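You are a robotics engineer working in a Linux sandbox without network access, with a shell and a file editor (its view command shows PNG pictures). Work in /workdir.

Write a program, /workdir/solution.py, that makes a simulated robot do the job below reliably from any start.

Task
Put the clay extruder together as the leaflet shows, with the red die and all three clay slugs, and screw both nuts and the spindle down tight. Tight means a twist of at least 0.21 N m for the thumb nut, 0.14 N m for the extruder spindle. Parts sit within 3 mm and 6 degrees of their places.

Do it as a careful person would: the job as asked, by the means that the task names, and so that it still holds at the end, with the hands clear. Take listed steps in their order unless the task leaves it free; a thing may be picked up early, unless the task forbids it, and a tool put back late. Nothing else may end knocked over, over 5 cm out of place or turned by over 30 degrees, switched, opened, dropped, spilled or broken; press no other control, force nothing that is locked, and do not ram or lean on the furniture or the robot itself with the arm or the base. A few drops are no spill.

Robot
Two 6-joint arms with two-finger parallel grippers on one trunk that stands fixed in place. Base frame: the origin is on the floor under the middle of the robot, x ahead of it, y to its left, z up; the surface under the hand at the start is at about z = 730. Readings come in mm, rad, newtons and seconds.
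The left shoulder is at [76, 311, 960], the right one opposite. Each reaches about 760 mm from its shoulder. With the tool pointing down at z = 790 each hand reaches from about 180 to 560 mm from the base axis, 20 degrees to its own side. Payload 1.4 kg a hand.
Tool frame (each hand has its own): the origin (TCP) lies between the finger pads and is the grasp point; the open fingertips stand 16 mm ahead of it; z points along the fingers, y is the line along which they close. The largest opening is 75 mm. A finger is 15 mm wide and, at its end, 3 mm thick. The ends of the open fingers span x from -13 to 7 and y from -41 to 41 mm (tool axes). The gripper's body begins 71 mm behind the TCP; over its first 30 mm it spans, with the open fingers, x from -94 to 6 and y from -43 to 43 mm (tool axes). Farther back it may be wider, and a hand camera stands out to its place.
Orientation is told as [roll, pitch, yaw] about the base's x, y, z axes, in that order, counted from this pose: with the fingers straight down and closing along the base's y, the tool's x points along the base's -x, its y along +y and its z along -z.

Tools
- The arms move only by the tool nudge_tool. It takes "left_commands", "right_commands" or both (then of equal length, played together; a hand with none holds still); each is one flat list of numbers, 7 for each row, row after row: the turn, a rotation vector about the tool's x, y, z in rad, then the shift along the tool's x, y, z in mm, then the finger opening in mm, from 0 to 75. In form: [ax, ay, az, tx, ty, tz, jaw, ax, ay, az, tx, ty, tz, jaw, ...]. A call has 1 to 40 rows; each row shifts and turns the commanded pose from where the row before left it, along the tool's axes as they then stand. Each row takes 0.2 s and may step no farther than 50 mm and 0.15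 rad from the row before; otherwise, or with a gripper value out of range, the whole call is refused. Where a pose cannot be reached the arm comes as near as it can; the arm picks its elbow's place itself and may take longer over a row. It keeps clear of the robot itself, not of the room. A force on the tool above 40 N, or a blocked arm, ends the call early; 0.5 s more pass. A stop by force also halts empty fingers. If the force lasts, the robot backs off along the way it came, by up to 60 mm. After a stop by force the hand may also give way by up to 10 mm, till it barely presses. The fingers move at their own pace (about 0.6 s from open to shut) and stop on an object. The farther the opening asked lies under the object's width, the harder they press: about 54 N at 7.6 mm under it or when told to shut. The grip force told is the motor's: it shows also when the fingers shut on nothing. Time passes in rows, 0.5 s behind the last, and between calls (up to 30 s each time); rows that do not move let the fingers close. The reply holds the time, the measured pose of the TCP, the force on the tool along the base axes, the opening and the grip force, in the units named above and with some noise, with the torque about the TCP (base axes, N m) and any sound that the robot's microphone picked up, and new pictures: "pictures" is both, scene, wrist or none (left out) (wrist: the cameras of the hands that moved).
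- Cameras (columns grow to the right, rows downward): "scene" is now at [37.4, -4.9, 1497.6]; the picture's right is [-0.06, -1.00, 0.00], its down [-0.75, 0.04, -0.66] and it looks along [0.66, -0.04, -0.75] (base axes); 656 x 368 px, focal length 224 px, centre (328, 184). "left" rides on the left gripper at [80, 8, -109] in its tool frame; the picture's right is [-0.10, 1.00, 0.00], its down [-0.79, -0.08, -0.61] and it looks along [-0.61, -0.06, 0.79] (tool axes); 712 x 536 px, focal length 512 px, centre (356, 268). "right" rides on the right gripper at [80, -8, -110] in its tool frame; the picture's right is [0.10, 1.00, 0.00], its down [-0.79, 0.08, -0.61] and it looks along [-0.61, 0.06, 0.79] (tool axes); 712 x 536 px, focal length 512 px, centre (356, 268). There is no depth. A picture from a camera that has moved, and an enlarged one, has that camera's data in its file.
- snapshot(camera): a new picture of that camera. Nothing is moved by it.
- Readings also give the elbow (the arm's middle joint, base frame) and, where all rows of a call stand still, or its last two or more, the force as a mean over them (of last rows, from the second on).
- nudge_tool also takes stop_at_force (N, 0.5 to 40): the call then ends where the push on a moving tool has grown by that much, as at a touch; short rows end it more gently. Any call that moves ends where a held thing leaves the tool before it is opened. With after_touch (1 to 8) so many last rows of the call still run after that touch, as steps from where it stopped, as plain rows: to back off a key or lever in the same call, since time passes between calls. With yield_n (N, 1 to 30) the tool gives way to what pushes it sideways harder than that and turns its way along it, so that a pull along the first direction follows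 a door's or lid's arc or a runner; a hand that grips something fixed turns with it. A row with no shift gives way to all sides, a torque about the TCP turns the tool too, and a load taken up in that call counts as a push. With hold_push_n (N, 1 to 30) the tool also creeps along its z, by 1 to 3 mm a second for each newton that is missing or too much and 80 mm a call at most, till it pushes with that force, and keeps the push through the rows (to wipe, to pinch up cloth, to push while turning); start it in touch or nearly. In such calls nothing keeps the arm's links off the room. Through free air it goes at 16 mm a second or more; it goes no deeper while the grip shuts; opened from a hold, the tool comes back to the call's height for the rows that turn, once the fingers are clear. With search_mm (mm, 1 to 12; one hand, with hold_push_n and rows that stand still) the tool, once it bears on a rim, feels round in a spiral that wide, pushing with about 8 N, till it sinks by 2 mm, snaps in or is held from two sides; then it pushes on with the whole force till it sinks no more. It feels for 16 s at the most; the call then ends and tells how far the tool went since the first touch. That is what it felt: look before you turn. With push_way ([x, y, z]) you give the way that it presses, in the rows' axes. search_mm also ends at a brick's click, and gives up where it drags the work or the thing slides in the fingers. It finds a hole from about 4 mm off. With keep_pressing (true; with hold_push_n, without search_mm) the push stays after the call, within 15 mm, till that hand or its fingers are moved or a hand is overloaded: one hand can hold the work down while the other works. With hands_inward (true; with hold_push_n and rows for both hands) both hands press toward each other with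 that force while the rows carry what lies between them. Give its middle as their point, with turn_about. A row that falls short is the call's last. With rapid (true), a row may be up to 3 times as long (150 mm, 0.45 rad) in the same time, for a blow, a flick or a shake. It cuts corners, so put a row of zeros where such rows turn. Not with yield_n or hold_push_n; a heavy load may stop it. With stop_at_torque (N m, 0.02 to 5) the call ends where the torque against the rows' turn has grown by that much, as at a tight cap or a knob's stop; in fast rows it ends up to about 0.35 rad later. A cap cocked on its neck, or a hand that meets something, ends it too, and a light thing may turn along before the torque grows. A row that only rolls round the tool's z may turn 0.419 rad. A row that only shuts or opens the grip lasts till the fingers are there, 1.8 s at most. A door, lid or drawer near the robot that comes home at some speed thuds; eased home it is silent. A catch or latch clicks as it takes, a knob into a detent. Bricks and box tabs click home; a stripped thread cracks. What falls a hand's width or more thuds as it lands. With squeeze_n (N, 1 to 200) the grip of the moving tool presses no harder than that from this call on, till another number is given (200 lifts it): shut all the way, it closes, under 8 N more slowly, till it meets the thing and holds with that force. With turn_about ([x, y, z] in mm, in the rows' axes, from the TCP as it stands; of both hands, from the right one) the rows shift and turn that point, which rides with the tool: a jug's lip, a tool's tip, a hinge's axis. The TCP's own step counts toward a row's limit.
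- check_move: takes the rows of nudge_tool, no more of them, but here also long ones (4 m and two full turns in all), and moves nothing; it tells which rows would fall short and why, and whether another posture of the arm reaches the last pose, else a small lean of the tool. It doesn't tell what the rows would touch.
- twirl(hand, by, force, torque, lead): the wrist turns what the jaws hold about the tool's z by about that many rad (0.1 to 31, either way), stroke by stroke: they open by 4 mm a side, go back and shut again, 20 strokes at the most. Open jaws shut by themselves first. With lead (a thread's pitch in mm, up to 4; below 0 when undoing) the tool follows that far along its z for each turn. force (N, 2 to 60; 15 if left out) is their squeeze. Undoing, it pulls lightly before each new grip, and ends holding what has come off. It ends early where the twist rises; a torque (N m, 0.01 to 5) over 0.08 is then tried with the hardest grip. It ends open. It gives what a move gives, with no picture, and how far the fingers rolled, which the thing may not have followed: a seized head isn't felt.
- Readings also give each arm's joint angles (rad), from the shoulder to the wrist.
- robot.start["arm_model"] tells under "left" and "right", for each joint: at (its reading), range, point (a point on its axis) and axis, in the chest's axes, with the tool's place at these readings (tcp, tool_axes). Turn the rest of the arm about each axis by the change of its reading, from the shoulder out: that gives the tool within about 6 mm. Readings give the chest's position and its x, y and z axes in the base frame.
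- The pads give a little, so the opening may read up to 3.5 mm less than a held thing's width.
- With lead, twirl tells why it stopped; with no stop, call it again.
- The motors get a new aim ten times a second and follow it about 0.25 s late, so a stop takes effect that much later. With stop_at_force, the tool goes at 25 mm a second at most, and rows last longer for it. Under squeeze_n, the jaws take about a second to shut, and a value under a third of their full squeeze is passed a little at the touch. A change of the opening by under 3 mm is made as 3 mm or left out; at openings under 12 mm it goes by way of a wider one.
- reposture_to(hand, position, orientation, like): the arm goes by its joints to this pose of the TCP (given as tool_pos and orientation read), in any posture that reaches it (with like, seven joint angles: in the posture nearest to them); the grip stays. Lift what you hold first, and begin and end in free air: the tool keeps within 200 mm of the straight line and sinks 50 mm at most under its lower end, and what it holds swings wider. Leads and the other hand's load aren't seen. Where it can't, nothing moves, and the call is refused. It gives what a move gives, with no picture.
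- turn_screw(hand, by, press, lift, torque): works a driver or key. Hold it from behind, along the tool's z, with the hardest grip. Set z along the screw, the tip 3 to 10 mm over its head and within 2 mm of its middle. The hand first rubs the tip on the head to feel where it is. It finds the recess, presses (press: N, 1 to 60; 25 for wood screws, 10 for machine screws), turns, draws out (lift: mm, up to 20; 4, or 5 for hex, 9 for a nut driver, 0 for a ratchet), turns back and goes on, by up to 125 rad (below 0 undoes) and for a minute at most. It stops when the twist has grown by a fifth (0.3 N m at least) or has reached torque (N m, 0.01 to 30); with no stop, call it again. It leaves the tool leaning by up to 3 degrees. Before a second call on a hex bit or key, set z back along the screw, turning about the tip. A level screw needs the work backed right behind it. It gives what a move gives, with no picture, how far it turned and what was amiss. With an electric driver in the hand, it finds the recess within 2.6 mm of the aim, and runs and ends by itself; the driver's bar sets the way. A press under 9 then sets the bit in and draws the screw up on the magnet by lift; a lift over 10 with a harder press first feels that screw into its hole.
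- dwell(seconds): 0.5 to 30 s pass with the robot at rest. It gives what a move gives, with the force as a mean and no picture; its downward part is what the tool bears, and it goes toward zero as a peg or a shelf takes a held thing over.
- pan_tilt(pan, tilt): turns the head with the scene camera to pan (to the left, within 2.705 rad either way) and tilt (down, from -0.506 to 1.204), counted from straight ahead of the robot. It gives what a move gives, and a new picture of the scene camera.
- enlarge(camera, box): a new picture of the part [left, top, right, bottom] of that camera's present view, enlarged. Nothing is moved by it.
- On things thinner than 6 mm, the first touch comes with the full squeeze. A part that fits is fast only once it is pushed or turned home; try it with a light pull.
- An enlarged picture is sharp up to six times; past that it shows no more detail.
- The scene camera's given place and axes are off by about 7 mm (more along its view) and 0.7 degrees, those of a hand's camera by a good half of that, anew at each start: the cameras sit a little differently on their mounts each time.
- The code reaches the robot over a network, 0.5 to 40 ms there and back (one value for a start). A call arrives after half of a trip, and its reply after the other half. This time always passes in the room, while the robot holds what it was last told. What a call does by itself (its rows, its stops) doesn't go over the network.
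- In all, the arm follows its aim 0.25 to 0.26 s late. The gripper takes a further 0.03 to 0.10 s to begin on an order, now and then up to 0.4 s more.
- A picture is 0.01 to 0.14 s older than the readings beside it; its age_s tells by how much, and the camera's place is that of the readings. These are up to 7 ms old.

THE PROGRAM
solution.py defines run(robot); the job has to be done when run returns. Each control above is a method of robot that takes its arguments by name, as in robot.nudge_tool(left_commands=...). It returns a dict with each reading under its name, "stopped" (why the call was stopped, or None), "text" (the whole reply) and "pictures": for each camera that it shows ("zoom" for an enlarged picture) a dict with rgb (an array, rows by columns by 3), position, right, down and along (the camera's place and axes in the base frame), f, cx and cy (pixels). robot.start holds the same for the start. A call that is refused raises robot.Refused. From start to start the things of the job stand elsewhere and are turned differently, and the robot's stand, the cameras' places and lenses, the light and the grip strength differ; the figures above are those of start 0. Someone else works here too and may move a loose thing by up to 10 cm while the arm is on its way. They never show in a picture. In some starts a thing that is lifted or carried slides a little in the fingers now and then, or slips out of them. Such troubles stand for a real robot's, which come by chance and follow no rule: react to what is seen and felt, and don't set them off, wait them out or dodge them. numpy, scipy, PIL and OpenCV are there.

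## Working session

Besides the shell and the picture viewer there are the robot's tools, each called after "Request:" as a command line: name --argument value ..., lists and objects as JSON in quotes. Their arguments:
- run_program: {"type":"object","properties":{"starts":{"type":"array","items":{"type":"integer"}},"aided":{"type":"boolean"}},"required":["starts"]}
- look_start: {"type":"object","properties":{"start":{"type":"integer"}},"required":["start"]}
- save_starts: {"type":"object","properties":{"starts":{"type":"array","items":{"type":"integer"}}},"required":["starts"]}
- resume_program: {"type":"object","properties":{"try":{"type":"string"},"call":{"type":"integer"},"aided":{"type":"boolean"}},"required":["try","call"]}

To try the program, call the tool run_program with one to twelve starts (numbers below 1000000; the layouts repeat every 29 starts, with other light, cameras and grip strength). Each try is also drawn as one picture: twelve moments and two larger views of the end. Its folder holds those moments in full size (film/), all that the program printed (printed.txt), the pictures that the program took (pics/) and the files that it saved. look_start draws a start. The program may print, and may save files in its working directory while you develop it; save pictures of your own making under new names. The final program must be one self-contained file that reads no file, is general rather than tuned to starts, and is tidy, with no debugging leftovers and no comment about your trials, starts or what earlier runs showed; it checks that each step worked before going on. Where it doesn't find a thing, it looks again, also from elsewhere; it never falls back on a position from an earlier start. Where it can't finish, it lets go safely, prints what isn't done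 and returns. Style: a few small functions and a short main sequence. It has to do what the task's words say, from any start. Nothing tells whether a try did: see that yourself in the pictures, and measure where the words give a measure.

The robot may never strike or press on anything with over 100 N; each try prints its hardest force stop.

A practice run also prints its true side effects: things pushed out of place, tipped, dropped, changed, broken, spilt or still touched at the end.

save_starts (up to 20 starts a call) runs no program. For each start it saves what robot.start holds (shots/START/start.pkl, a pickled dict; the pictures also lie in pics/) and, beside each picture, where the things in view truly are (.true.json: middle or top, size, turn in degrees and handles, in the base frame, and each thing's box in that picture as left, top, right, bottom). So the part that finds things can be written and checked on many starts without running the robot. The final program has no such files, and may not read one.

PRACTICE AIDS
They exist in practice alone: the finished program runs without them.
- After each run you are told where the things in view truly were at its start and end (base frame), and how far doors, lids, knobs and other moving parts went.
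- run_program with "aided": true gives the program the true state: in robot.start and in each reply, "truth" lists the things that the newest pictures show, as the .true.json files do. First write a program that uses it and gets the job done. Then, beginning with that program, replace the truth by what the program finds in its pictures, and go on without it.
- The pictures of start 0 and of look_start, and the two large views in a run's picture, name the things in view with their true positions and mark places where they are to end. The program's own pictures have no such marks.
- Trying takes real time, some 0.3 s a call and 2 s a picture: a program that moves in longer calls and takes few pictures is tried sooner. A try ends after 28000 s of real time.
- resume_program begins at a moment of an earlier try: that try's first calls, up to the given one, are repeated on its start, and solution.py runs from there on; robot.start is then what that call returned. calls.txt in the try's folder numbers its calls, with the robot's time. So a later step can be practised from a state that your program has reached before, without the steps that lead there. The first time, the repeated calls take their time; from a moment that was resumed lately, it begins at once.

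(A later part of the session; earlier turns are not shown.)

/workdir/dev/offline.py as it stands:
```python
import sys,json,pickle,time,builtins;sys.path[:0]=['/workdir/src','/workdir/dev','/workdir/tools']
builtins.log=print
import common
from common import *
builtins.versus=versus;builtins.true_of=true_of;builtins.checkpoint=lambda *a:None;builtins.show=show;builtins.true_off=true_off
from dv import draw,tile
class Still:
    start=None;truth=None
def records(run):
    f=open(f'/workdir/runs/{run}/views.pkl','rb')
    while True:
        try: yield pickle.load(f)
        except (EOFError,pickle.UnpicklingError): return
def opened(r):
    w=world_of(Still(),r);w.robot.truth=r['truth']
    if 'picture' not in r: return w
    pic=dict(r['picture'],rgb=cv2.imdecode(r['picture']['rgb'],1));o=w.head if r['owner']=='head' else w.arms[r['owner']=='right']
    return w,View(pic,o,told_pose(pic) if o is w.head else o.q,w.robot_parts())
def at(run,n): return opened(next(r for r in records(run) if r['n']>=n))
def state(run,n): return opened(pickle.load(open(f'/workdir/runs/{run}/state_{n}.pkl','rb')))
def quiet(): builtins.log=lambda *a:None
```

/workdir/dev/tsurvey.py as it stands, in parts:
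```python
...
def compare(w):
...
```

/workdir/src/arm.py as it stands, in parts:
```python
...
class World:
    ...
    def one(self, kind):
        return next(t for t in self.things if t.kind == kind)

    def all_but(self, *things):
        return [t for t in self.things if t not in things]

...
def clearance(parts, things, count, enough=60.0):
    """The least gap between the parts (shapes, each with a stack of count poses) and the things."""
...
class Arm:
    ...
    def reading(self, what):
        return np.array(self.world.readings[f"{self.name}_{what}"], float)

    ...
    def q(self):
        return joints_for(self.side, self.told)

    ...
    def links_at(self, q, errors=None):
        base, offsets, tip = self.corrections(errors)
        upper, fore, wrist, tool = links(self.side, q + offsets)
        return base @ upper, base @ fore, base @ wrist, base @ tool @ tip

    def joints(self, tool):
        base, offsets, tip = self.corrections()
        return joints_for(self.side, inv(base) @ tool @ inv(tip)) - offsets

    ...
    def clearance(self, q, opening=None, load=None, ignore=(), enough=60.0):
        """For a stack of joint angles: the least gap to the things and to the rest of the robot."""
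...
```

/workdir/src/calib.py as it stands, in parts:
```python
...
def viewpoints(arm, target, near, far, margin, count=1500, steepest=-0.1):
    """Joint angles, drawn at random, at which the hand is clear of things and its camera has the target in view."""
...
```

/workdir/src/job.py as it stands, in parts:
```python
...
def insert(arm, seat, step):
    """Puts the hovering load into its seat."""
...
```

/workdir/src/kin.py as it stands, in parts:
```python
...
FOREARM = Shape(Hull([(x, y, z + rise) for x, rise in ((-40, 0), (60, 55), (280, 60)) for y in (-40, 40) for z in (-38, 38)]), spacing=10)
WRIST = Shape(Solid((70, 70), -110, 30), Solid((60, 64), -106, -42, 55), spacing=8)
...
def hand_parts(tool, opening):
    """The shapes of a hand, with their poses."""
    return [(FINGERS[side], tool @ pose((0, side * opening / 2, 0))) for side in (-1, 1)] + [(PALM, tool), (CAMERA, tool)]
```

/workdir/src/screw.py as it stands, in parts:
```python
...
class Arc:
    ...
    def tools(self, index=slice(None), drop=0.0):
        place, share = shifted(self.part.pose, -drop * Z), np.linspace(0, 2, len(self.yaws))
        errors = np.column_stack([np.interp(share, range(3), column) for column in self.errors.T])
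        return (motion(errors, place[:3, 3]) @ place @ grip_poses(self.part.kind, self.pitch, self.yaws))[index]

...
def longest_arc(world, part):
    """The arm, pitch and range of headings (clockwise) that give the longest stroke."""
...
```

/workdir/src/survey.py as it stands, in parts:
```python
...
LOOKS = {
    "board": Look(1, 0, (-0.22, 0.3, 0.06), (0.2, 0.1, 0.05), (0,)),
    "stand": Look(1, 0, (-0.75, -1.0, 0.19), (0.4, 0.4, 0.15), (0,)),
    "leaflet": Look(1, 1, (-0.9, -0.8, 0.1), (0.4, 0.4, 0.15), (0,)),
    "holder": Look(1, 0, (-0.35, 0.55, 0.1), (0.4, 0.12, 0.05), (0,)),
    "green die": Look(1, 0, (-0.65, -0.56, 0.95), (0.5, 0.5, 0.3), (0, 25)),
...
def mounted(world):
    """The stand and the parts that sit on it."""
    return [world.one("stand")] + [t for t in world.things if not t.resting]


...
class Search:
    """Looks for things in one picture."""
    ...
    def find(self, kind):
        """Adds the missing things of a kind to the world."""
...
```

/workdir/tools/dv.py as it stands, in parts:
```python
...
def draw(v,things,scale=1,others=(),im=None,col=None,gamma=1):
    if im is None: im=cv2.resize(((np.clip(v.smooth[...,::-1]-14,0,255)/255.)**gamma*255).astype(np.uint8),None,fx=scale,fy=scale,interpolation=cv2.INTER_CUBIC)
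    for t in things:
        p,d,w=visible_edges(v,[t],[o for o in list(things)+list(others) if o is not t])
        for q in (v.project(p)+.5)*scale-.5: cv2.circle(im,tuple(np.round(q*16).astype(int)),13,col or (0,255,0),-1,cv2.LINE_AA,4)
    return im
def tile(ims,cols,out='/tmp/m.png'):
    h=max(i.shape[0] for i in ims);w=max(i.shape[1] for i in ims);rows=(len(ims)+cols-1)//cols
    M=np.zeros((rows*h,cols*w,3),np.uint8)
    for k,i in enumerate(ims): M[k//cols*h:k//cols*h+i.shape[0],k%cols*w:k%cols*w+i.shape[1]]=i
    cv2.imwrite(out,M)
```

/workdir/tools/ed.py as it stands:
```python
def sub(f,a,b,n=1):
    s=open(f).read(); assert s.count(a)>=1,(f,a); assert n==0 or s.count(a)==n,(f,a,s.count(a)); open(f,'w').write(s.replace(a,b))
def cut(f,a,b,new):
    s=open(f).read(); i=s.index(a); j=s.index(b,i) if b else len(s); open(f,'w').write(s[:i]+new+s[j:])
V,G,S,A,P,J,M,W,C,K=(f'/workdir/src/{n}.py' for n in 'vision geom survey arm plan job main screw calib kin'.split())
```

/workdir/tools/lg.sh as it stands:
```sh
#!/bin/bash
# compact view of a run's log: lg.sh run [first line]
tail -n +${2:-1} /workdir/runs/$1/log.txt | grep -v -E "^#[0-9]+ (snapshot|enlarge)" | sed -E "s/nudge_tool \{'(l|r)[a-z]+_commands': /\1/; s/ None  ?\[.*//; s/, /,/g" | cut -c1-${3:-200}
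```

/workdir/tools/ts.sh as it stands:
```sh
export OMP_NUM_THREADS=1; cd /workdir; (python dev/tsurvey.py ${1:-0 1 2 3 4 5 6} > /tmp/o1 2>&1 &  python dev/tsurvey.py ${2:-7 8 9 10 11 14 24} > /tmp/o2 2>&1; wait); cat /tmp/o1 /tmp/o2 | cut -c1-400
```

```bash
cd /workdir && tools/ts.sh "1 5 13" "14 26 7"; cat > /tmp/a.py <<'E'
import sys;sys.path.insert(0,'/workdir/dev')
from offline import *
import resource
quiet()
r=next(records('033_start17'))
p=r['picture'];im=cv2.imdecode(p['rgb'],1)[:736,300:300+1968];p['rgb']=cv2.imencode('.png',im)[1];p['cx']-=300
w,v=opened(r)
t0=time.process_time()
Search(w,v).find('board');s=Search(w,v)
for k in LOOKS: s.find(k)
print(resource.getrusage(0).ru_maxrss/1000,round(time.process_time()-t0,1),len(w.things))
viewpoints(w.arms[0],w.one('stand').middle,200,380,35);print(resource.getrusage(0).ru_maxrss/1000)
E
OMP_NUM_THREADS=1 python /tmp/a.py
```

```text
Traceback (most recent call last):
  File "/workdir/dev/tsurvey.py", line 22, in <module>
    print(n,f'{time.process_time()-t0:.0f}s',compare(w),'| rejected',' '.join(f'{k}:{a:.2f}' for k,_,a,t in rec if t not in w.things and a>.1))
                                                                     ~~~~~~~~^^^^^^^^^^^^^^^^^^^^^^^^^^^^^^^^^^^^^^^^^^^^^^^^^^^^^^^^^^^^^^^^^
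  File "/workdir/dev/tsurvey.py", line 22, in <genexpr>
    print(n,f'{time.process_time()-t0:.0f}s',compare(w),'| rejected',' '.join(f'{k}:{a:.2f}' for k,_,a,t in rec if t not in w.things and a>.1))
                                                                                                 ^^^^^^^
ValueError: too many values to unpack (expected 4)
Traceback (most recent call last):
  File "/workdir/dev/tsurvey.py", line 22, in <module>
    print(n,f'{time.process_time()-t0:.0f}s',compare(w),'| rejected',' '.join(f'{k}:{a:.2f}' for k,_,a,t in rec if t not in w.things and a>.1))
                                                                     ~~~~~~~~^^^^^^^^^^^^^^^^^^^^^^^^^^^^^^^^^^^^^^^^^^^^^^^^^^^^^^^^^^^^^^^^^
  File "/workdir/dev/tsurvey.py", line 22, in <genexpr>
    print(n,f'{time.process_time()-t0:.0f}s',compare(w),'| rejected',' '.join(f'{k}:{a:.2f}' for k,_,a,t in rec if t not in w.things and a>.1))
                                                                                                 ^^^^^^^
ValueError: too many values to unpack (expected 4)
247.604 78.3 2Traceback (most recent call last):
  File "/tmp/a.py", line 12, in <module>
    viewpoints(w.arms[0],w.one('stand').middle,200,380,35);print(resource.getrusage(0).ru_maxrss/1000)
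                         ~~~~~^^^^^^^^^
  File "/workdir/src/arm.py", line 27, in one
    return next(t for t in self.things if t.kind == kind)
StopIteration
```

```bash
cd /workdir && PYTHONPATH=tools python - <<'E'
from ed import *
cut('dev/tsurvey.py',"    print(n,f'{time","    im=draw","    print(n,f'{time.process_time()-t0:.0f}s',compare(w),'| unsure',' '.join(f'{r[1]}:{r[3]:.2f}' for r in rec if r[0]=='  seed' and .1<r[3]<.27))\n")
E
sed -i 's/^w,v=opened(r)$/w,v=opened(r);w.things=w.things[:1]/' /tmp/a.py; tools/ts.sh "1 5 13" "14 26 7"; OMP_NUM_THREADS=1 python /tmp/a.py
```

```text
1 30s nut d4 tilt 49-33 | unsure leaflet:0.22 leaflet:0.22 leaflet:0.12 leaflet:0.22 leaflet:0.15 piston:0.17 piston:0.17 piston:0.21
5 33s nut d178 tilt 50-50 | unsure spindle:0.11 yoke:0.18 slug:0.26 nut:0.15 nut:0.23
13 33s NO leaflet | unsure spindle:0.12 spindle:0.11
{}
14 32s nut d8 tilt 50-13; nut d6 tilt 90-90 | unsure leaflet:0.26 spindle:0.12 yoke:0.20 nut:0.25 nut:0.25
26 32s slug d3 tilt 38-13; nut d2 tilt 49-30 | unsure leaflet:0.20 leaflet:0.21 leaflet:0.21 leaflet:0.21 spindle:0.14 spindle:0.14 spindle:0.14
7 35s piston d224 tilt 36+17; nut d3 tilt 47-28 | unsure leaflet:0.23 leaflet:0.23 leaflet:0.23 leaflet:0.23 spindle:0.12 spindle:0.11 yoke:0.18 piston:0.16 piston:0.15 piston:0.19 piston:0.15
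{}
247.548 36.0 17
247.736
```

Request:
run_program --starts '[11,9,4,15,25,24,7,18,5,13,14,1]' --aided true

```text
start 11: the program ran to its end; ended at 943 s after 630 calls; force stops 0; side effects: none; picture: runs/034_start11/film.png
truly, at the start (base frame, mm): extruder stand middle [468.0, 87.0, 834.0], turned -173.0 degrees; extruder die middle [465.0, 408.0, 744.0], turned 153.0 degrees; extruder barrel middle [453.0, 285.0, 784.0], turned 23.0 degrees; clay slug middle [401.0, 185.0, 753.0], turned -160.0 degrees; clay slug middle [579.0, 211.0, 753.0], turned -83.0 degrees; clay slug middle [485.0, 194.0, 753.0], turned -170.0 degrees; extruder piston middle [410.0, -109.0, 753.0], turned 12.0 degrees; extruder yoke middle [538.0, -125.0, 752.0], turned -93.0 degrees; thumb nut middle [348.0, 78.0, 742.0], turned 79.0 degrees; thumb nut middle [591.0, -150.0, 744.0], turned 37.0 degrees; extruder spindle middle [401.0, -318.0, 745.0], turned 24.0 degrees; extruder die middle [394.0, 358.0, 749.0], turned -90.0 degrees; extruder die middle [546.0, 358.0, 749.0], turned -90.0 degrees
truly, at the end (base frame, mm): extruder stand middle [478.0, 102.0, 834.0], turned 174.0 degrees; extruder die middle [479.0, 102.0, 802.0], turned -81.0 degrees; extruder barrel middle [479.0, 102.0, 841.0], turned -111.0 degrees; clay slug middle [478.0, 103.0, 842.0], turned 170.0 degrees; clay slug middle [478.0, 103.0, 864.0], turned -140.0 degrees; clay slug middle [478.0, 101.0, 820.0], turned 178.0 degrees; extruder piston middle [478.0, 102.0, 886.0], turned -125.0 degrees; extruder yoke middle [479.0, 102.0, 912.0], turned 174.0 degrees; thumb nut middle [534.0, 97.0, 933.0], turned -133.0 degrees; thumb nut middle [423.0, 108.0, 925.0], turned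 52.0 degrees; extruder spindle middle [401.0, -318.0, 745.0], turned 24.0 degrees; extruder die middle [394.0, 358.0, 749.0], turned -90.0 degrees; extruder die middle [546.0, 358.0, 749.0], turned -90.0 degrees
605 the nut isn't on its thread
607 the left arm was stopped: out of reach
619 the nut isn't on its thread
621 the left arm was stopped: out of reach
623 the left arm was stopped: out of reach
625 the left arm was stopped: out of reach
Not done: second nut, spindle (the left arm was stopped: out of reach).
626 the left arm was stopped: out of reach
die[-1, 0, 60]/0 barrel[-1, 0, 99]/0 slug[0, -1, 100]/0 slug[0, -1, 122]/0 slug[0, 1, 78]/0 piston[0, 0, 144]/0 yoke[-1, 0, 170]/0 nut[-56, -1, 191]/0 nut[55, 0, 183]/0

start 9: the program ran to its end; ended at 1109 s after 761 calls; force stops 0; side effects: none; picture: runs/034_start9/film.png
truly, at the start (base frame, mm): extruder stand middle [517.0, 11.0, 834.0], turned -94.0 degrees; extruder die middle [485.0, 378.0, 737.0], turned 27.0 degrees; extruder barrel middle [495.0, 224.0, 784.0], turned -94.0 degrees; clay slug middle [486.0, 148.0, 753.0], turned -25.0 degrees; clay slug middle [568.0, 182.0, 753.0], turned -160.0 degrees; clay slug middle [637.0, 180.0, 753.0], turned 42.0 degrees; extruder piston middle [635.0, -40.0, 749.0], turned -63.0 degrees; extruder yoke middle [631.0, -190.0, 745.0], turned 87.0 degrees; thumb nut middle [438.0, 94.0, 751.0], turned -93.0 degrees; thumb nut middle [412.0, -101.0, 751.0], turned -16.0 degrees; extruder spindle middle [509.0, -275.0, 757.0], turned -55.0 degrees; extruder die middle [459.0, 309.0, 749.0], turned -94.0 degrees
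truly, at the end (base frame, mm): extruder stand middle [519.0, 5.0, 834.0], turned -92.0 degrees; extruder die middle [520.0, 4.0, 802.0], turned 45.0 degrees; extruder barrel middle [520.0, 4.0, 841.0], turned -68.0 degrees; clay slug middle [521.0, 4.0, 820.0], turned -35.0 degrees; clay slug middle [520.0, 4.0, 842.0], turned -180.0 degrees; clay slug middle [522.0, 5.0, 864.0], turned 22.0 degrees; extruder piston middle [520.0, 4.0, 886.0], turned -54.0 degrees; extruder yoke middle [519.0, 5.0, 912.0], turned 88.0 degrees; thumb nut middle [522.0, 61.0, 925.0], turned -122.0 degrees; thumb nut middle [517.0, -51.0, 925.0], turned -35.0 degrees; extruder spindle middle [510.0, -275.0, 757.0], turned -55.0 degrees; extruder die middle [460.0, 309.0, 749.0], turned -94.0 degrees; extruder die middle [611.0, 299.0, 749.0], turned -94.0 degrees
748 the nut isn't on its thread
751 no hand can turn the nut
753 no hand can turn the nut
755 no hand can turn the nut
757 no hand can turn the nut
759 no hand can turn the nut
Not done: second nut, spindle (no hand can turn the nut).
die[1, 1, 60]/0 barrel[1, 1, 99]/0 slug[1, 2, 78]/0 slug[1, 1, 100]/0 slug[0, 3, 122]/0 piston[1, 1, 144]/0 yoke[0, 0, 170]/0 nut[-56, 1, 183]/0 nut[56, 0, 183]/0

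start 4: the program ran to its end; ended at 1441 s after 970 calls; force stops 0; side effects: none; picture: runs/034_start4/film.png
truly, at the start (base frame, mm): extruder stand middle [442.0, 25.0, 834.0], turned 83.0 degrees; extruder die middle [393.0, 225.0, 749.0], turned 106.0 degrees; extruder barrel middle [430.0, 376.0, 772.0], turned 95.0 degrees; clay slug middle [395.0, 149.0, 753.0], turned -177.0 degrees; clay slug middle [593.0, 206.0, 748.0], turned -130.0 degrees; clay slug middle [480.0, 195.0, 753.0], turned 45.0 degrees; extruder piston middle [566.0, 10.0, 753.0], turned -177.0 degrees; extruder yoke middle [589.0, -101.0, 750.0], turned -106.0 degrees; thumb nut middle [559.0, -226.0, 751.0], turned -156.0 degrees; thumb nut middle [348.0, -73.0, 742.0], turned -77.0 degrees; extruder spindle middle [518.0, -326.0, 750.0], turned -43.0 degrees; extruder die middle [394.0, 308.0, 749.0], turned -90.0 degrees; extruder board middle [470.0, 15.0, 753.0], turned -90.0 degrees; extruder die middle [546.0, 308.0, 749.0], turned -90.0 degrees
truly, at the end (base frame, mm): extruder stand middle [443.0, 25.0, 834.0], turned 83.0 degrees; extruder barrel middle [444.0, 25.0, 841.0], turned 19.0 degrees; clay slug middle [445.0, 25.0, 864.0], turned -169.0 degrees; extruder piston middle [444.0, 25.0, 886.0], turned -170.0 degrees; extruder yoke middle [444.0, 26.0, 912.0], turned -97.0 degrees; thumb nut middle [449.0, 81.0, 925.0], turned -163.0 degrees; thumb nut middle [436.0, -31.0, 925.0], turned -159.0 degrees; extruder spindle middle [444.0, 26.0, 949.0], turned 24.0 degrees; extruder die middle [394.0, 308.0, 749.0], turned -90.0 degrees; extruder die middle [546.0, 308.0, 749.0], turned -90.0 degrees
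die[0, 0, 60]/0 barrel[0, -1, 99]/0 slug[0, 0, 100]/0 slug[0, -2, 122]/0 slug[1, -1, 78]/0 piston[0, -1, 144]/0 yoke[1, -1, 170]/0 nut[56, 1, 183]/0 nut[-56, 0, 183]/0 spindle[1, -1, 207]/0

start 15: the program ran to its end; ended at 1099 s after 764 calls; force stops 0; side effects: none; picture: runs/034_start15/film.png
truly, at the start (base frame, mm): extruder stand middle [420.0, 115.0, 834.0], turned -90.0 degrees; extruder die middle [420.0, 408.0, 749.0], turned -90.0 degrees; extruder barrel middle [410.0, 486.0, 772.0], turned -81.0 degrees; clay slug middle [359.0, 309.0, 753.0], turned 9.0 degrees; clay slug middle [551.0, 297.0, 741.0], turned -98.0 degrees; clay slug middle [467.0, 273.0, 753.0], turned 174.0 degrees; extruder piston middle [313.0, -41.0, 753.0], turned 126.0 degrees; extruder yoke middle [505.0, -116.0, 752.0], turned 171.0 degrees; thumb nut middle [516.0, 160.0, 751.0], turned -12.0 degrees; thumb nut middle [297.0, 101.0, 742.0], turned -179.0 degrees; extruder spindle middle [340.0, -288.0, 745.0], turned 172.0 degrees; extruder board middle [420.0, 115.0, 753.0], turned -90.0 degrees; extruder die middle [344.0, 408.0, 749.0], turned -90.0 degrees; extruder die middle [496.0, 408.0, 749.0], turned -90.0 degrees
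truly, at the end (base frame, mm): extruder stand middle [420.0, 115.0, 834.0], turned -90.0 degrees; extruder barrel middle [420.0, 115.0, 841.0], turned -152.0 degrees; clay slug middle [420.0, 116.0, 864.0], turned -122.0 degrees; clay slug middle [420.0, 116.0, 820.0], turned 142.0 degrees; extruder piston middle [420.0, 116.0, 886.0], turned 157.0 degrees; extruder yoke middle [419.0, 116.0, 912.0], turned -90.0 degrees; thumb nut middle [420.0, 171.0, 925.0], turned -12.0 degrees; thumb nut middle [357.0, -28.0, 751.0], turned 84.0 degrees; extruder spindle middle [340.0, -288.0, 745.0], turned 172.0 degrees; extruder die middle [344.0, 408.0, 749.0], turned -90.0 degrees; extruder die middle [496.0, 408.0, 749.0], turned -90.0 degrees; blue t-shirt middle [628.0, -476.0, 762.0], its own corners (two of the hem, then the upper outer ends) [[549.0, -480.0, 731.0], [621.0, -472.0, 731.0], [677.0, -574.0, 731.0], [573.0, -399.0, 731.0]], the middle of its top edge [712.0, -498.0, 735.0], 20% lying open; extruder board middle [420.0, 115.0, 753.0], turned -90.0 degrees
430 the yoke isn't in the fingers as it should be
738 the nut doesn't go into its place
749 the right arm was stopped: out of reach
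752 the right arm was stopped: out of reach
755 the right arm was stopped: out of reach
758 the right arm was stopped: out of reach
761 the right arm was stopped: out of reach
Not done: second nut, spindle (the right arm was stopped: out of reach).
barrel[0, 0, 99]/0 slug[0, 0, 100]/0 slug[-1, 0, 122]/0 slug[-1, 0, 78]/0 piston[-1, 0, 144]/0 yoke[-1, -1, 170]/0 nut[-56, 0, 183]/0

start 25: the program ran to its end; ended at 202 s after 61 calls; force stops 0; side effects: none; picture: runs/034_start25/film.png
truly, at the start (base frame, mm): extruder stand middle [538.0, 2.0, 834.0], turned -26.0 degrees; extruder die middle [468.0, 356.0, 745.0], turned -51.0 degrees; extruder barrel middle [373.0, 222.0, 784.0], turned 13.0 degrees; clay slug middle [607.0, 178.0, 741.0], turned 138.0 degrees; clay slug middle [504.0, 158.0, 753.0], turned 30.0 degrees; clay slug middle [520.0, 220.0, 753.0], turned -90.0 degrees; extruder piston middle [405.0, -51.0, 753.0], turned 82.0 degrees; extruder yoke middle [579.0, -207.0, 752.0], turned -28.0 degrees; thumb nut middle [371.0, -184.0, 751.0], turned 79.0 degrees; thumb nut middle [348.0, -67.0, 742.0], turned -93.0 degrees; extruder spindle middle [571.0, -377.0, 745.0], turned 139.0 degrees; extruder die middle [394.0, 308.0, 749.0], turned -90.0 degrees; extruder board middle [470.0, 15.0, 753.0], turned -90.0 degrees
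truly, at the end (base frame, mm): extruder stand middle [538.0, 2.0, 834.0], turned -26.0 degrees; extruder die middle [468.0, 356.0, 745.0], turned -51.0 degrees; extruder barrel middle [373.0, 222.0, 784.0], turned 13.0 degrees; clay slug middle [607.0, 178.0, 741.0], turned 138.0 degrees; clay slug middle [504.0, 158.0, 753.0], turned 30.0 degrees; clay slug middle [520.0, 220.0, 753.0], turned -90.0 degrees; extruder piston middle [405.0, -51.0, 753.0], turned 82.0 degrees; extruder yoke middle [579.0, -207.0, 752.0], turned -28.0 degrees; thumb nut middle [371.0, -184.0, 751.0], turned 79.0 degrees; thumb nut middle [348.0, -67.0, 742.0], turned -93.0 degrees; extruder spindle middle [571.0, -377.0, 745.0], turned 139.0 degrees; extruder die middle [394.0, 308.0, 749.0], turned -90.0 degrees; extruder die middle [546.0, 308.0, 749.0], turned -90.0 degrees
10 the board with the stand isn't to be seen
20 the board with the stand isn't to be seen
30 the board with the stand isn't to be seen
40 the board with the stand isn't to be seen
50 the board with the stand isn't to be seen
60 the board with the stand isn't to be seen
Not done: red die, barrel, first slug, second slug, third slug, piston, yoke, first nut, second nut, spindle (the board with the stand isn't to be seen).

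start 24: the program ran to its end; ended at 1629 s after 1123 calls; force stops 0; side effects: none; picture: runs/034_start24/film.png
truly, at the start (base frame, mm): extruder stand middle [586.0, 20.0, 834.0], turned 125.0 degrees; extruder die middle [506.0, 399.0, 737.0], turned -107.0 degrees; extruder barrel middle [496.0, 241.0, 784.0], turned 175.0 degrees; clay slug middle [425.0, 187.0, 753.0], turned 65.0 degrees; clay slug middle [535.0, 145.0, 753.0], turned -90.0 degrees; clay slug middle [583.0, 201.0, 753.0], turned -103.0 degrees; extruder piston middle [400.0, -134.0, 749.0], turned -165.0 degrees; extruder yoke middle [591.0, -222.0, 752.0], turned 58.0 degrees; thumb nut middle [458.0, -46.0, 751.0], turned -174.0 degrees; thumb nut middle [398.0, -222.0, 742.0], turned 58.0 degrees; extruder spindle middle [429.0, -331.0, 750.0], turned 11.0 degrees; extruder die middle [444.0, 308.0, 749.0], turned -90.0 degrees; extruder board middle [520.0, 15.0, 753.0], turned -90.0 degrees; extruder die middle [596.0, 308.0, 749.0], turned -90.0 degrees
truly, at the end (base frame, mm): extruder stand middle [580.0, 20.0, 834.0], turned 119.0 degrees; extruder barrel middle [580.0, 20.0, 841.0], turned 148.0 degrees; clay slug middle [581.0, 21.0, 842.0], turned -148.0 degrees; extruder piston middle [579.0, 20.0, 886.0], turned -109.0 degrees; extruder yoke middle [579.0, 20.0, 912.0], turned -61.0 degrees; thumb nut middle [553.0, 69.0, 925.0], turned 169.0 degrees; thumb nut middle [607.0, -29.0, 925.0], turned 119.0 degrees; extruder spindle middle [579.0, 20.0, 949.0], turned 26.0 degrees; extruder die middle [444.0, 308.0, 749.0], turned -90.0 degrees; extruder die middle [596.0, 308.0, 749.0], turned -90.0 degrees
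123 the barrel slipped out of the fingers
613 the left arm was stopped: out of reach
barrel[0, 0, 99]/0 slug[-1, 0, 122]/0 slug[0, 0, 78]/0 slug[0, -1, 100]/0 piston[0, 1, 144]/0 yoke[0, 1, 170]/0 nut[56, 0, 183]/0 nut[-56, 0, 183]/0 spindle[0, 1, 207]/0

start 7: the program ran to its end; ended at 1591 s after 1051 calls; force stops 0; side effects: none; picture: runs/034_start7/film.png
truly, at the start (base frame, mm): extruder stand middle [420.0, 115.0, 834.0], turned -90.0 degrees; extruder die middle [420.0, 408.0, 749.0], turned -90.0 degrees; extruder barrel middle [385.0, 326.0, 784.0], turned -90.0 degrees; clay slug middle [500.0, 344.0, 753.0], turned 153.0 degrees; clay slug middle [526.0, 210.0, 753.0], turned -12.0 degrees; clay slug middle [422.0, 242.0, 753.0], turned -27.0 degrees; extruder piston middle [539.0, 111.0, 750.0], turned -3.0 degrees; extruder yoke middle [526.0, -85.0, 752.0], turned -41.0 degrees; thumb nut middle [422.0, -20.0, 751.0], turned 90.0 degrees; thumb nut middle [299.0, -77.0, 744.0], turned -69.0 degrees; extruder spindle middle [440.0, -263.0, 745.0], turned -66.0 degrees; extruder board middle [420.0, 115.0, 753.0], turned -90.0 degrees; extruder die middle [344.0, 408.0, 749.0], turned -90.0 degrees; extruder die middle [496.0, 408.0, 749.0], turned -90.0 degrees
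truly, at the end (base frame, mm): extruder stand middle [421.0, 115.0, 834.0], turned -90.0 degrees; extruder barrel middle [422.0, 115.0, 841.0], turned -39.0 degrees; clay slug middle [421.0, 115.0, 820.0], turned 122.0 degrees; clay slug middle [422.0, 115.0, 842.0], turned -22.0 degrees; clay slug middle [422.0, 115.0, 864.0], turned -39.0 degrees; extruder piston middle [422.0, 115.0, 886.0], turned -35.0 degrees; extruder yoke middle [421.0, 114.0, 912.0], turned -90.0 degrees; thumb nut middle [421.0, 171.0, 925.0], turned 44.0 degrees; thumb nut middle [421.0, 59.0, 925.0], turned 106.0 degrees; extruder spindle middle [421.0, 114.0, 949.0], turned 161.0 degrees; extruder die middle [344.0, 408.0, 749.0], turned -90.0 degrees; extruder die middle [496.0, 408.0, 749.0], turned -90.0 degrees; blue t-shirt middle [628.0, -475.0, 762.0], its own corners (two of the hem, then the upper outer ends) [[549.0, -480.0, 731.0], [621.0, -472.0, 731.0], [677.0, -574.0, 731.0], [573.0, -399.0, 731.0]], the middle of its top edge [712.0, -498.0, 735.0], 20% lying open; extruder board middle [421.0, 115.0, 753.0], turned -90.0 degrees
296 there is no free way for the arm
324 the fingers didn't close on the piston
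338 the piston isn't where it was
368 the fingers didn't close on the piston
863 the spindle doesn't go into its place
barrel[0, 1, 99]/0 slug[0, 0, 78]/0 slug[0, 1, 100]/0 slug[0, 1, 122]/0 piston[0, 1, 144]/0 yoke[1, 0, 170]/0 nut[-56, 0, 183]/0 nut[56, 0, 183]/0 spindle[1, 0, 207]/0

start 18: the program ran to its end; ended at 555 s after 421 calls; force stops 0; side effects: none; picture: runs/034_start18/film.png
truly, at the start (base frame, mm): extruder stand middle [465.0, -10.0, 834.0], turned 90.0 degrees; extruder die middle [379.0, 228.0, 749.0], turned 159.0 degrees; extruder barrel middle [434.0, 387.0, 772.0], turned 16.0 degrees; clay slug middle [604.0, 131.0, 741.0], turned 82.0 degrees; clay slug middle [516.0, 130.0, 753.0], turned -85.0 degrees; clay slug middle [590.0, 209.0, 749.0], turned -61.0 degrees; extruder piston middle [571.0, 61.0, 753.0], turned 77.0 degrees; extruder yoke middle [416.0, -172.0, 752.0], turned -59.0 degrees; thumb nut middle [352.0, -35.0, 742.0], turned 98.0 degrees; thumb nut middle [552.0, -36.0, 751.0], turned 44.0 degrees; extruder spindle middle [374.0, -321.0, 749.0], turned 125.0 degrees; extruder die middle [394.0, 299.0, 749.0], turned -89.0 degrees; extruder board middle [473.0, 7.0, 753.0], turned -89.0 degrees; extruder die middle [546.0, 300.0, 749.0], turned -89.0 degrees
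truly, at the end (base frame, mm): extruder stand middle [465.0, -10.0, 834.0], turned 90.0 degrees; extruder die middle [465.0, -9.0, 802.0], turned 94.0 degrees; extruder barrel middle [466.0, -9.0, 841.0], turned -53.0 degrees; clay slug middle [465.0, -9.0, 842.0], turned 78.0 degrees; clay slug middle [466.0, -9.0, 820.0], turned -95.0 degrees; clay slug middle [465.0, -8.0, 864.0], turned -72.0 degrees; extruder piston middle [571.0, 61.0, 753.0], turned 77.0 degrees; extruder yoke middle [416.0, -172.0, 752.0], turned -59.0 degrees; thumb nut middle [352.0, -35.0, 742.0], turned 98.0 degrees; thumb nut middle [552.0, -36.0, 751.0], turned 44.0 degrees; extruder spindle middle [371.0, -323.0, 749.0], turned -174.0 degrees; extruder die middle [394.0, 299.0, 749.0], turned -89.0 degrees; extruder die middle [546.0, 300.0, 749.0], turned -89.0 degrees
330 no hand can take the piston
370 the fingers didn't close on the piston
384 no hand can take the piston
397 no hand can take the piston
410 no hand can take the piston
420 the piston isn't to be found
Not done: piston, yoke, first nut, second nut, spindle (the piston isn't to be found).
die[1, 0, 60]/0 barrel[1, -1, 99]/0 slug[1, 0, 100]/0 slug[1, -1, 78]/0 slug[2, 0, 122]/0

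start 5: the program ran to its end; ended at 1445 s after 930 calls; force stops 0; side effects: none; picture: runs/034_start5/film.png
truly, at the start (base frame, mm): extruder stand middle [470.0, 15.0, 834.0], turned -90.0 degrees; extruder die middle [469.0, 364.0, 743.0], turned -66.0 degrees; extruder barrel middle [463.0, 225.0, 784.0], turned 63.0 degrees; clay slug middle [627.0, 108.0, 741.0], turned 35.0 degrees; clay slug middle [534.0, 186.0, 753.0], turned -91.0 degrees; clay slug middle [595.0, 179.0, 747.0], turned 131.0 degrees; extruder piston middle [365.0, -70.0, 753.0], turned -58.0 degrees; extruder yoke middle [572.0, -142.0, 752.0], turned -29.0 degrees; thumb nut middle [434.0, -127.0, 751.0], turned 165.0 degrees; thumb nut middle [591.0, -45.0, 744.0], turned -97.0 degrees; extruder spindle middle [478.0, -259.0, 757.0], turned -73.0 degrees; extruder die middle [394.0, 308.0, 749.0], turned -90.0 degrees; extruder board middle [470.0, 15.0, 753.0], turned -90.0 degrees; extruder die middle [546.0, 308.0, 749.0], turned -90.0 degrees
truly, at the end (base frame, mm): extruder stand middle [471.0, 15.0, 834.0], turned -90.0 degrees; extruder barrel middle [472.0, 16.0, 841.0], turned 107.0 degrees; clay slug middle [472.0, 17.0, 864.0], turned 21.0 degrees; clay slug middle [472.0, 15.0, 820.0], turned -104.0 degrees; clay slug middle [471.0, 16.0, 842.0], turned 130.0 degrees; extruder piston middle [472.0, 16.0, 886.0], turned -62.0 degrees; extruder yoke middle [471.0, 16.0, 912.0], turned 90.0 degrees; thumb nut middle [471.0, -41.0, 925.0], turned 143.0 degrees; thumb nut middle [471.0, 71.0, 925.0], turned -89.0 degrees; extruder spindle middle [471.0, 16.0, 949.0], turned -115.0 degrees; extruder die middle [395.0, 308.0, 749.0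], turned -90.0 degrees; extruder die middle [547.0, 308.0, 749.0], turned -90.0 degrees
barrel[-1, 1, 99]/0 slug[-2, 1, 122]/0 slug[0, 1, 78]/0 slug[-1, 0, 100]/0 piston[-1, 1, 144]/0 yoke[-1, 0, 170]/0 nut[56, 0, 183]/0 nut[-56, 0, 183]/0 spindle[-1, 0, 207]/0

start 13: the program ran to its end; ended at 518 s after 327 calls; force stops 0; side effects: clay slug is still touched; picture: runs/034_start13/film.png
truly, at the start (base frame, mm): extruder stand middle [565.0, -21.0, 834.0], turned -12.0 degrees; extruder die middle [564.0, 379.0, 737.0], turned 174.0 degrees; extruder barrel middle [485.0, 226.0, 784.0], turned -90.0 degrees; clay slug middle [467.0, 133.0, 753.0], turned 70.0 degrees; clay slug middle [669.0, 99.0, 741.0], turned 48.0 degrees; clay slug middle [624.0, 177.0, 753.0], turned 134.0 degrees; extruder piston middle [396.0, -130.0, 748.0], turned 22.0 degrees; extruder yoke middle [618.0, -217.0, 752.0], turned 76.0 degrees; thumb nut middle [420.0, 51.0, 751.0], turned -100.0 degrees; thumb nut middle [517.0, -194.0, 751.0], turned -13.0 degrees; extruder spindle middle [472.0, -374.0, 745.0], turned -173.0 degrees; extruder die middle [444.0, 308.0, 749.0], turned -90.0 degrees; extruder board middle [520.0, 15.0, 753.0], turned -90.0 degrees; extruder die middle [596.0, 308.0, 749.0], turned -90.0 degrees
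truly, at the end (base frame, mm): extruder stand middle [565.0, -21.0, 834.0], turned -12.0 degrees; extruder barrel middle [566.0, -20.0, 841.0], turned -83.0 degrees; clay slug middle [565.0, -20.0, 820.0], turned 70.0 degrees; clay slug middle [669.0, 99.0, 741.0], turned 48.0 degrees; clay slug middle [268.0, 419.0, 983.0], turned 145.0 degrees; extruder piston middle [396.0, -130.0, 748.0], turned 22.0 degrees; extruder yoke middle [618.0, -217.0, 752.0], turned 76.0 degrees; thumb nut middle [420.0, 51.0, 751.0], turned -100.0 degrees; thumb nut middle [517.0, -194.0, 751.0], turned -13.0 degrees; extruder spindle middle [472.0, -374.0, 745.0], turned -173.0 degrees; extruder die middle [444.0, 308.0, 749.0], turned -90.0 degrees; extruder die middle [596.0, 308.0, 749.0], turned -90.0 degrees
316 the slug doesn't go into its place
321 the slug can't be put there with this grip
322 the slug can't be put there with this grip
323 the slug can't be put there with this grip
324 the slug can't be put there with this grip
325 the slug can't be put there with this grip
Not done: second slug, third slug, piston, yoke, first nut, second nut, spindle (the slug can't be put there with this grip).
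barrel[1, 1, 99]/0 slug[0, 1, 78]/0

start 14: the program ran to its end; ended at 462 s after 355 calls; force stops 1, the hardest at 40 N; side effects: clay slug is still touched; picture: runs/034_start14/film.png
truly, at the start (base frame, mm): extruder stand middle [420.0, -85.0, 834.0], turned -90.0 degrees; extruder die middle [432.0, 291.0, 737.0], turned -74.0 degrees; extruder barrel middle [385.0, 126.0, 784.0], turned -90.0 degrees; clay slug middle [542.0, 26.0, 748.0], turned 113.0 degrees; clay slug middle [473.0, 53.0, 753.0], turned -116.0 degrees; clay slug middle [335.0, 9.0, 753.0], turned -3.0 degrees; extruder piston middle [521.0, -68.0, 753.0], turned 17.0 degrees; extruder yoke middle [536.0, -307.0, 751.0], turned -35.0 degrees; thumb nut middle [541.0, -150.0, 744.0], turned 74.0 degrees; thumb nut middle [294.0, -83.0, 745.0], turned -90.0 degrees; extruder spindle middle [295.0, -342.0, 751.0], turned 169.0 degrees; extruder die middle [344.0, 208.0, 749.0], turned -90.0 degrees; extruder board middle [420.0, -85.0, 753.0], turned -90.0 degrees; extruder die middle [496.0, 208.0, 749.0], turned -90.0 degrees; leaflet middle [740.0, -178.0, 863.0], turned -91.0 degrees
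truly, at the end (base frame, mm): extruder stand middle [420.0, -89.0, 834.0], turned -90.0 degrees; extruder barrel middle [421.0, -90.0, 841.0], turned -140.0 degrees; clay slug middle [279.0, 425.0, 1009.0], turned 64.0 degrees; clay slug middle [421.0, -89.0, 842.0], turned -108.0 degrees; clay slug middle [420.0, -90.0, 820.0], turned -33.0 degrees; extruder piston middle [521.0, -71.0, 753.0], turned 17.0 degrees; extruder yoke middle [536.0, -310.0, 751.0], turned -35.0 degrees; thumb nut middle [541.0, -150.0, 744.0], turned 74.0 degrees; thumb nut middle [294.0, -83.0, 745.0], turned -90.0 degrees; extruder spindle middle [294.0, -348.0, 751.0], turned -152.0 degrees; extruder die middle [344.0, 205.0, 749.0], turned -90.0 degrees; extruder die middle [496.0, 205.0, 749.0], turned -90.0 degrees; extruder board middle [420.0, -88.0, 753.0], turned -90.0 degrees
219 the left arm was stopped: stopped in row 6 (left hand): the held thing left the tool; the commanded 
221 the slug slipped out of the fingers
247 the slug slipped out of the fingers
345 the left arm was stopped: stopped in row 4 (left hand): the force on the tool passed its limit at 40
348 the slug can't be put there with this grip
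350 the slug can't be put there with this grip
351 the slug can't be put there with this grip
352 the slug can't be put there with this grip
353 the slug can't be put there with this grip
Not done: third slug, piston, yoke, first nut, second nut, spindle (the slug can't be put there with this grip).
barrel[1, 1, 99]/0 slug[0, 1, 100]/0 slug[1, 0, 78]/0

start 1: the program ran to its end; ended at 1314 s after 973 calls; force stops 0; side effects: none; picture: runs/034_start1/film.png
truly, at the start (base frame, mm): extruder stand middle [566.0, 74.0, 834.0], turned -35.0 degrees; extruder die middle [543.0, 448.0, 737.0], turned -25.0 degrees; extruder barrel middle [445.0, 279.0, 784.0], turned -142.0 degrees; clay slug middle [455.0, 197.0, 753.0], turned -90.0 degrees; clay slug middle [535.0, 195.0, 753.0], turned -90.0 degrees; clay slug middle [528.0, 269.0, 753.0], turned -108.0 degrees; extruder piston middle [397.0, -98.0, 748.0], turned 32.0 degrees; extruder yoke middle [523.0, -107.0, 752.0], turned 152.0 degrees; thumb nut middle [399.0, 2.0, 744.0], turned 96.0 degrees; thumb nut middle [421.0, 116.0, 751.0], turned 148.0 degrees; extruder spindle middle [481.0, -284.0, 750.0], turned 153.0 degrees; extruder die middle [444.0, 358.0, 749.0], turned -90.0 degrees; extruder board middle [520.0, 65.0, 753.0], turned -90.0 degrees; extruder die middle [596.0, 358.0, 749.0], turned -90.0 degrees
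truly, at the end (base frame, mm): extruder stand middle [565.0, 74.0, 834.0], turned -35.0 degrees; extruder barrel middle [565.0, 75.0, 841.0], turned -163.0 degrees; clay slug middle [563.0, 75.0, 842.0], turned -140.0 degrees; extruder piston middle [564.0, 75.0, 886.0], turned 84.0 degrees; extruder yoke middle [565.0, 74.0, 912.0], turned 145.0 degrees; thumb nut middle [520.0, 106.0, 925.0], turned -82.0 degrees; thumb nut middle [611.0, 42.0, 933.0], turned 131.0 degrees; extruder spindle middle [482.0, -281.0, 750.0], turned 85.0 degrees; extruder die middle [444.0, 358.0, 749.0], turned -90.0 degrees; extruder die middle [596.0, 358.0, 749.0], turned -90.0 degrees
96 there is no free way for the arm
99 there is no free way for the arm
102 there is no free way for the arm
368 the slug doesn't go into its place
448 the slug isn't in the fingers as it should be
453 the slug can't be put there with this grip
916 the nut isn't on its thread
927 the nut isn't on its thread
938 the nut isn't on its thread
949 the nut isn't on its thread
960 the nut isn't on its thread
971 the nut isn't on its thread
Not done: second nut, spindle (the nut isn't on its thread).
barrel[-1, 1, 99]/0 slug[-1, -1, 122]/0 slug[-2, 0, 100]/0 slug[-1, -1, 78]/0 piston[-1, 0, 144]/0 yoke[0, 0, 170]/0 nut[-55, 0, 183]/0 nut[56, 0, 191]/0
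```

```bash
cd /workdir; sort -k2 -n /tmp/mon.txt | tail -1; sort -k3 -n /tmp/mon.txt | tail -1; for d in runs/034_*; do echo -n "${d#runs/034_start}:$(stat -c '%w' $d/log.txt | cut -c12-16)-$(stat -c '%y' $d/log.txt | cut -c12-16) "; done; echo; grep -m12 -E "seed (board|stand)" runs/034_start25/log.txt; tools/lg.sh 034_start11 | awk '/CHECKPOINT second nut/{f=1} f' | awk '/CHECKPOINT mounted/{f=1} f' | grep -v -E "follow" | head -32 | cut -c1-250
```

```text
11:19:52 2669 18.66
11:19:52 2669 18.66
1:11:17-12:18 11:11:16-11:59 13:11:17-11:42 14:11:16-11:39 15:11:17-12:11 18:11:16-11:42 24:11:17-12:36 25:11:16-11:35 4:11:17-12:23 5:11:17-12:24 7:11:17-12:26 9:11:17-12:09 
  seed board [ 468. -108.  758.] 0.15 [483.85  27.72 736.  ] 0
  seed board [472. 168. 758.] 0.15 [483.85  27.72 736.  ] 0
  seed board [ 376. -596.  758.] 0.15 [483.85  27.72 736.  ] 0
  seed board [ 548. -372.  758.] 0.15 [483.85  27.72 736.  ] 0
  seed board [ 896. -600.  758.] 0.15 [483.85  27.72 736.  ] 0
  seed board [696. 596. 758.] 0.15 [483.85  27.72 736.  ] 0
  seed board [ 468. -108.  758.] 0.15 [483.85  27.72 736.  ] 0
  seed board [472. 168. 758.] 0.15 [483.85  27.72 736.  ] 0
  seed board [ 376. -596.  758.] 0.15 [483.85  27.72 736.  ] 0
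  seed board [ 548. -372.  758.] 0.15 [483.85  27.72 736.  ] 0
  seed board [ 896. -600.  758.] 0.15 [483.85  27.72 736.  ] 0
  seed board [696. 596. 758.] 0.15 [483.85  27.72 736.  ] 0
CHECKPOINT mounted 598 256
ARC left 40.0 152 (np.int64(4),np.float64(55.0))
#599 r21} t=892.5 [278.1,-430.6,995.8] F[0.7,-0.9,0.1] M[-0.04,0.02,0.0] o=75.0 g=0.0
#600 l1} t=893.4 [509.7,90.6,982.6] F[-0.5,0.7,-0.6] M[-0.03,-0.01,-0.03] o=42.0 g=0.1
#601 l13} t=896.6 [484.7,59.1,991.6] F[-0.7,1.7,-1.3] M[-0.01,0.02,0.03] o=42.0 g=0.1
  anchor left 0.88 [ 1.15 -0.75  0.24  0.09  0.01 -0.11] [0.09 0.14 0.59]
  knob 0.75 [-0.72  0.98 -0.12 -0.42 -0.57 -0.  ] 181.5 TRUE [ 0.4  0.2 -0. ] yaw -173.0 tilt 0 stand ([468.0,87.0,834.0],-173.0,0)
#603 l10} t=899.6 [516.0,80.0,949.5] F[-1.7,1.7,-1.3] M[0.01,-0.01,-0.01] o=42.0 g=0.1
#604 l18} t=903.9 [525.7,95.3,951.3] F[-1.3,0.4,-1.8] M[-0.04,0.01,0.05] o=42.0 g=0.0
  anchor left 0.44 [ 6.79 -1.15  9.47 -0.24 -1.36 -0.54] [0.07 0.12 0.36]
TROUBLE the nut isn't on its thread
#606 l1} t=905.2 [524.7,95.0,952.6] F[-2.4,0.3,-0.8] M[0.03,0.01,0.01] o=48.0 g=0.1
#607 l10} t=907.9 [564.5,111.1,985.5] F[-4.9,-0.8,-2.3] M[-0.12,-0.51,-0.05] o=48.0 g=0.1 None left hand out of reach,approached as far as the arm can: row 10 (row 10: joint 4 at its end (1 is at the 
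TROUBLE the left arm was stopped: out of reach
#608 l1} t=908.8 [561.4,111.9,983.8] F[1.0,-0.1,-1.8] M[-0.09,-0.42,0.01] o=54.0 g=0.0
#609 r1} t=909.6 [277.5,-430.2,995.6] F[0.1,-0.9,0.1] M[-0.01,-0.01,-0.04] o=75.0 g=0.0
ARC left 40.0 152 (np.int64(13),np.float64(55.0))
#610 l1} t=911.3 [568.0,110.4,986.9] F[-4.5,-0.2,-2.8] M[-0.13,-0.5,-0.05] o=41.0 g=0.0
#611 l19} t=915.7 [439.6,92.2,1003.9] F[-1.7,0.7,-0.3] M[-0.02,-0.03,-0.03] o=41.0 g=0.1
  anchor left 0.24 [ 0.05 -0.09  0.47  0.09 -0.06 -0.06] [0.16 0.21 0.99]
  knob 0.49 [ 0.55  1.84  4.29 -0.1  -0.16  0.  ] 181.5 TRUE [ 0.2 -0.1  0.1] yaw 155.0 tilt 0 stand ([477.0,101.0,834.0],175.0,0)
#613 l15} t=919.7 [513.5,84.8,958.7] F[-0.5,0.4,0.3] M[0.01,0.0,-0.03] o=41.0 g=0.0
#614 l13} t=923.0 [531.6,95.3,955.3] F[-2.0,0.9,-1.9] M[0.02,0.06,-0.04] o=41.1 g=1.2
  anchor left 0.3 [ 0.87 -3.78 -0.2  -0.27 -0.52  0.45] [0.1  0.15 0.41]
  knob 0.37 [ 0.46 -0.03 -0.54 -0.07 -0.06  0.  ] 183.6 TRUE [ 0.2 -0.1 -2.1] yaw 145.0 tilt 0 stand ([477.0,101.0,834.0],175.0,0)
#616 l10} t=926.0 [515.2,88.6,960.3] F[1.9,-0.5,0.6] M[-0.02,-0.01,-0.06] o=41.0 g=0.5
  anchor left 0.24 [ 0.25 -0.11 -0.08 -0.01  0.1   0.06] [0.14 0.21 0.76]
  knob 0.41 [-0.43 -0.37 -1.94 -0.05 -0.1  -0.  ] 183.3 TRUE [ 0.2 -0.1 -1.8] yaw 146.0 tilt 0 stand ([477.0,101.0,834.0],175.0,0)
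#618 l10} t=928.9 [521.7,74.8,951.3] F[-0.6,-0.1,-0.5] M[0.07,0.1,0.06] o=41.1 g=0.5
  anchor left 0.27 [ 1.97 -1.34  0.25 -0.07  0.06 -0.09] [0.13 0.2  0.6 ]
TROUBLE the nut isn't on its thread
#620 l1} t=930.2 [516.7,77.6,949.3] F[-2.0,2.2,-1.4] M[-0.04,-0.01,-0.02] o=47.1 g=0.0
```

```bash
cd /workdir && cat > /tmp/a.py <<'E'
import sys;sys.path.insert(0,'/workdir/dev')
from offline import *
w=state('034_start11',598)
nut=mounted(w)[-1];arc=longest_arc(w,nut);a=arc.arm
T=arc.tools();q=a.joints(T)
for i in range(0,len(T),4):
    up,fo,wr,tool=a.links_at(q[i:i+1])
    parts=dict(zip(['f-','f+','palm','cam'],hand_parts(tool,42)),wrist=(WRIST,wr),fore=(FOREARM,fo))
    print(i,q[i],T[i,:3,2],' '.join(f"{k}:{clearance([p],w.all_but(nut),1)[0]:.0f}" for k,p in parts.items()))
ims=[]
for r in records('034_start11'):
    if 600<r['n']<606:
        w,v=opened(r);print(r['n'],w.arms[0].reading('joint angles'));ims.append(draw(v,mounted(w),1))
tile(ims,2)
E
OMP_NUM_THREADS=1 python /tmp/a.py
```

```text
0 [-0.58  0.89  0.71  1.39  0.93 -1.46] [ 0.4   0.51 -0.77] f-:11 f+:11 palm:60 cam:60 wrist:60 fore:60
4 [-0.57  0.67  1.12  0.99  0.98 -1.1 ] [ 0.52  0.38 -0.77] f-:12 f+:11 palm:60 cam:52 wrist:60 fore:60
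8 [-0.55  0.52  1.36  0.7   1.09 -0.77] [ 0.6   0.22 -0.77] f-:13 f+:13 palm:60 cam:35 wrist:60 fore:60
12 [-0.51  0.43  1.52  0.5   1.26 -0.47] [ 0.64  0.04 -0.77] f-:13 f+:13 palm:60 cam:32 wrist:60 fore:60
16 [-0.46  0.38  1.6   0.4   1.46 -0.2 ] [ 0.63 -0.13 -0.77] f-:12 f+:13 palm:60 cam:41 wrist:60 fore:60
20 [-0.41  0.37  1.62  0.37  1.67  0.06] [ 0.57 -0.3  -0.77] f-:11 f+:11 palm:60 cam:60 wrist:60 fore:60
24 [-0.36  0.4   1.58  0.43  1.88  0.32] [ 0.46 -0.45 -0.77] f-:11 f+:11 palm:60 cam:60 wrist:60 fore:60
28 [-0.31  0.46  1.47  0.57  2.06  0.6 ] [ 0.32 -0.56 -0.77] f-:11 f+:11 palm:60 cam:60 wrist:60 fore:60
32 [-0.28  0.58  1.28  0.81  2.21  0.92] [ 0.16 -0.62 -0.77] f-:11 f+:12 palm:60 cam:60 wrist:60 fore:60
36 [-0.26  0.75  0.98  1.15  2.3   1.28] [-0.02 -0.64 -0.77] f-:11 f+:12 palm:60 cam:60 wrist:60 fore:60
602 [0.64 0.65 0.   0.98 1.2  2.18 1.19]
605 [ 0.26  0.87  0.    0.76  1.34  0.83 -1.46]
```

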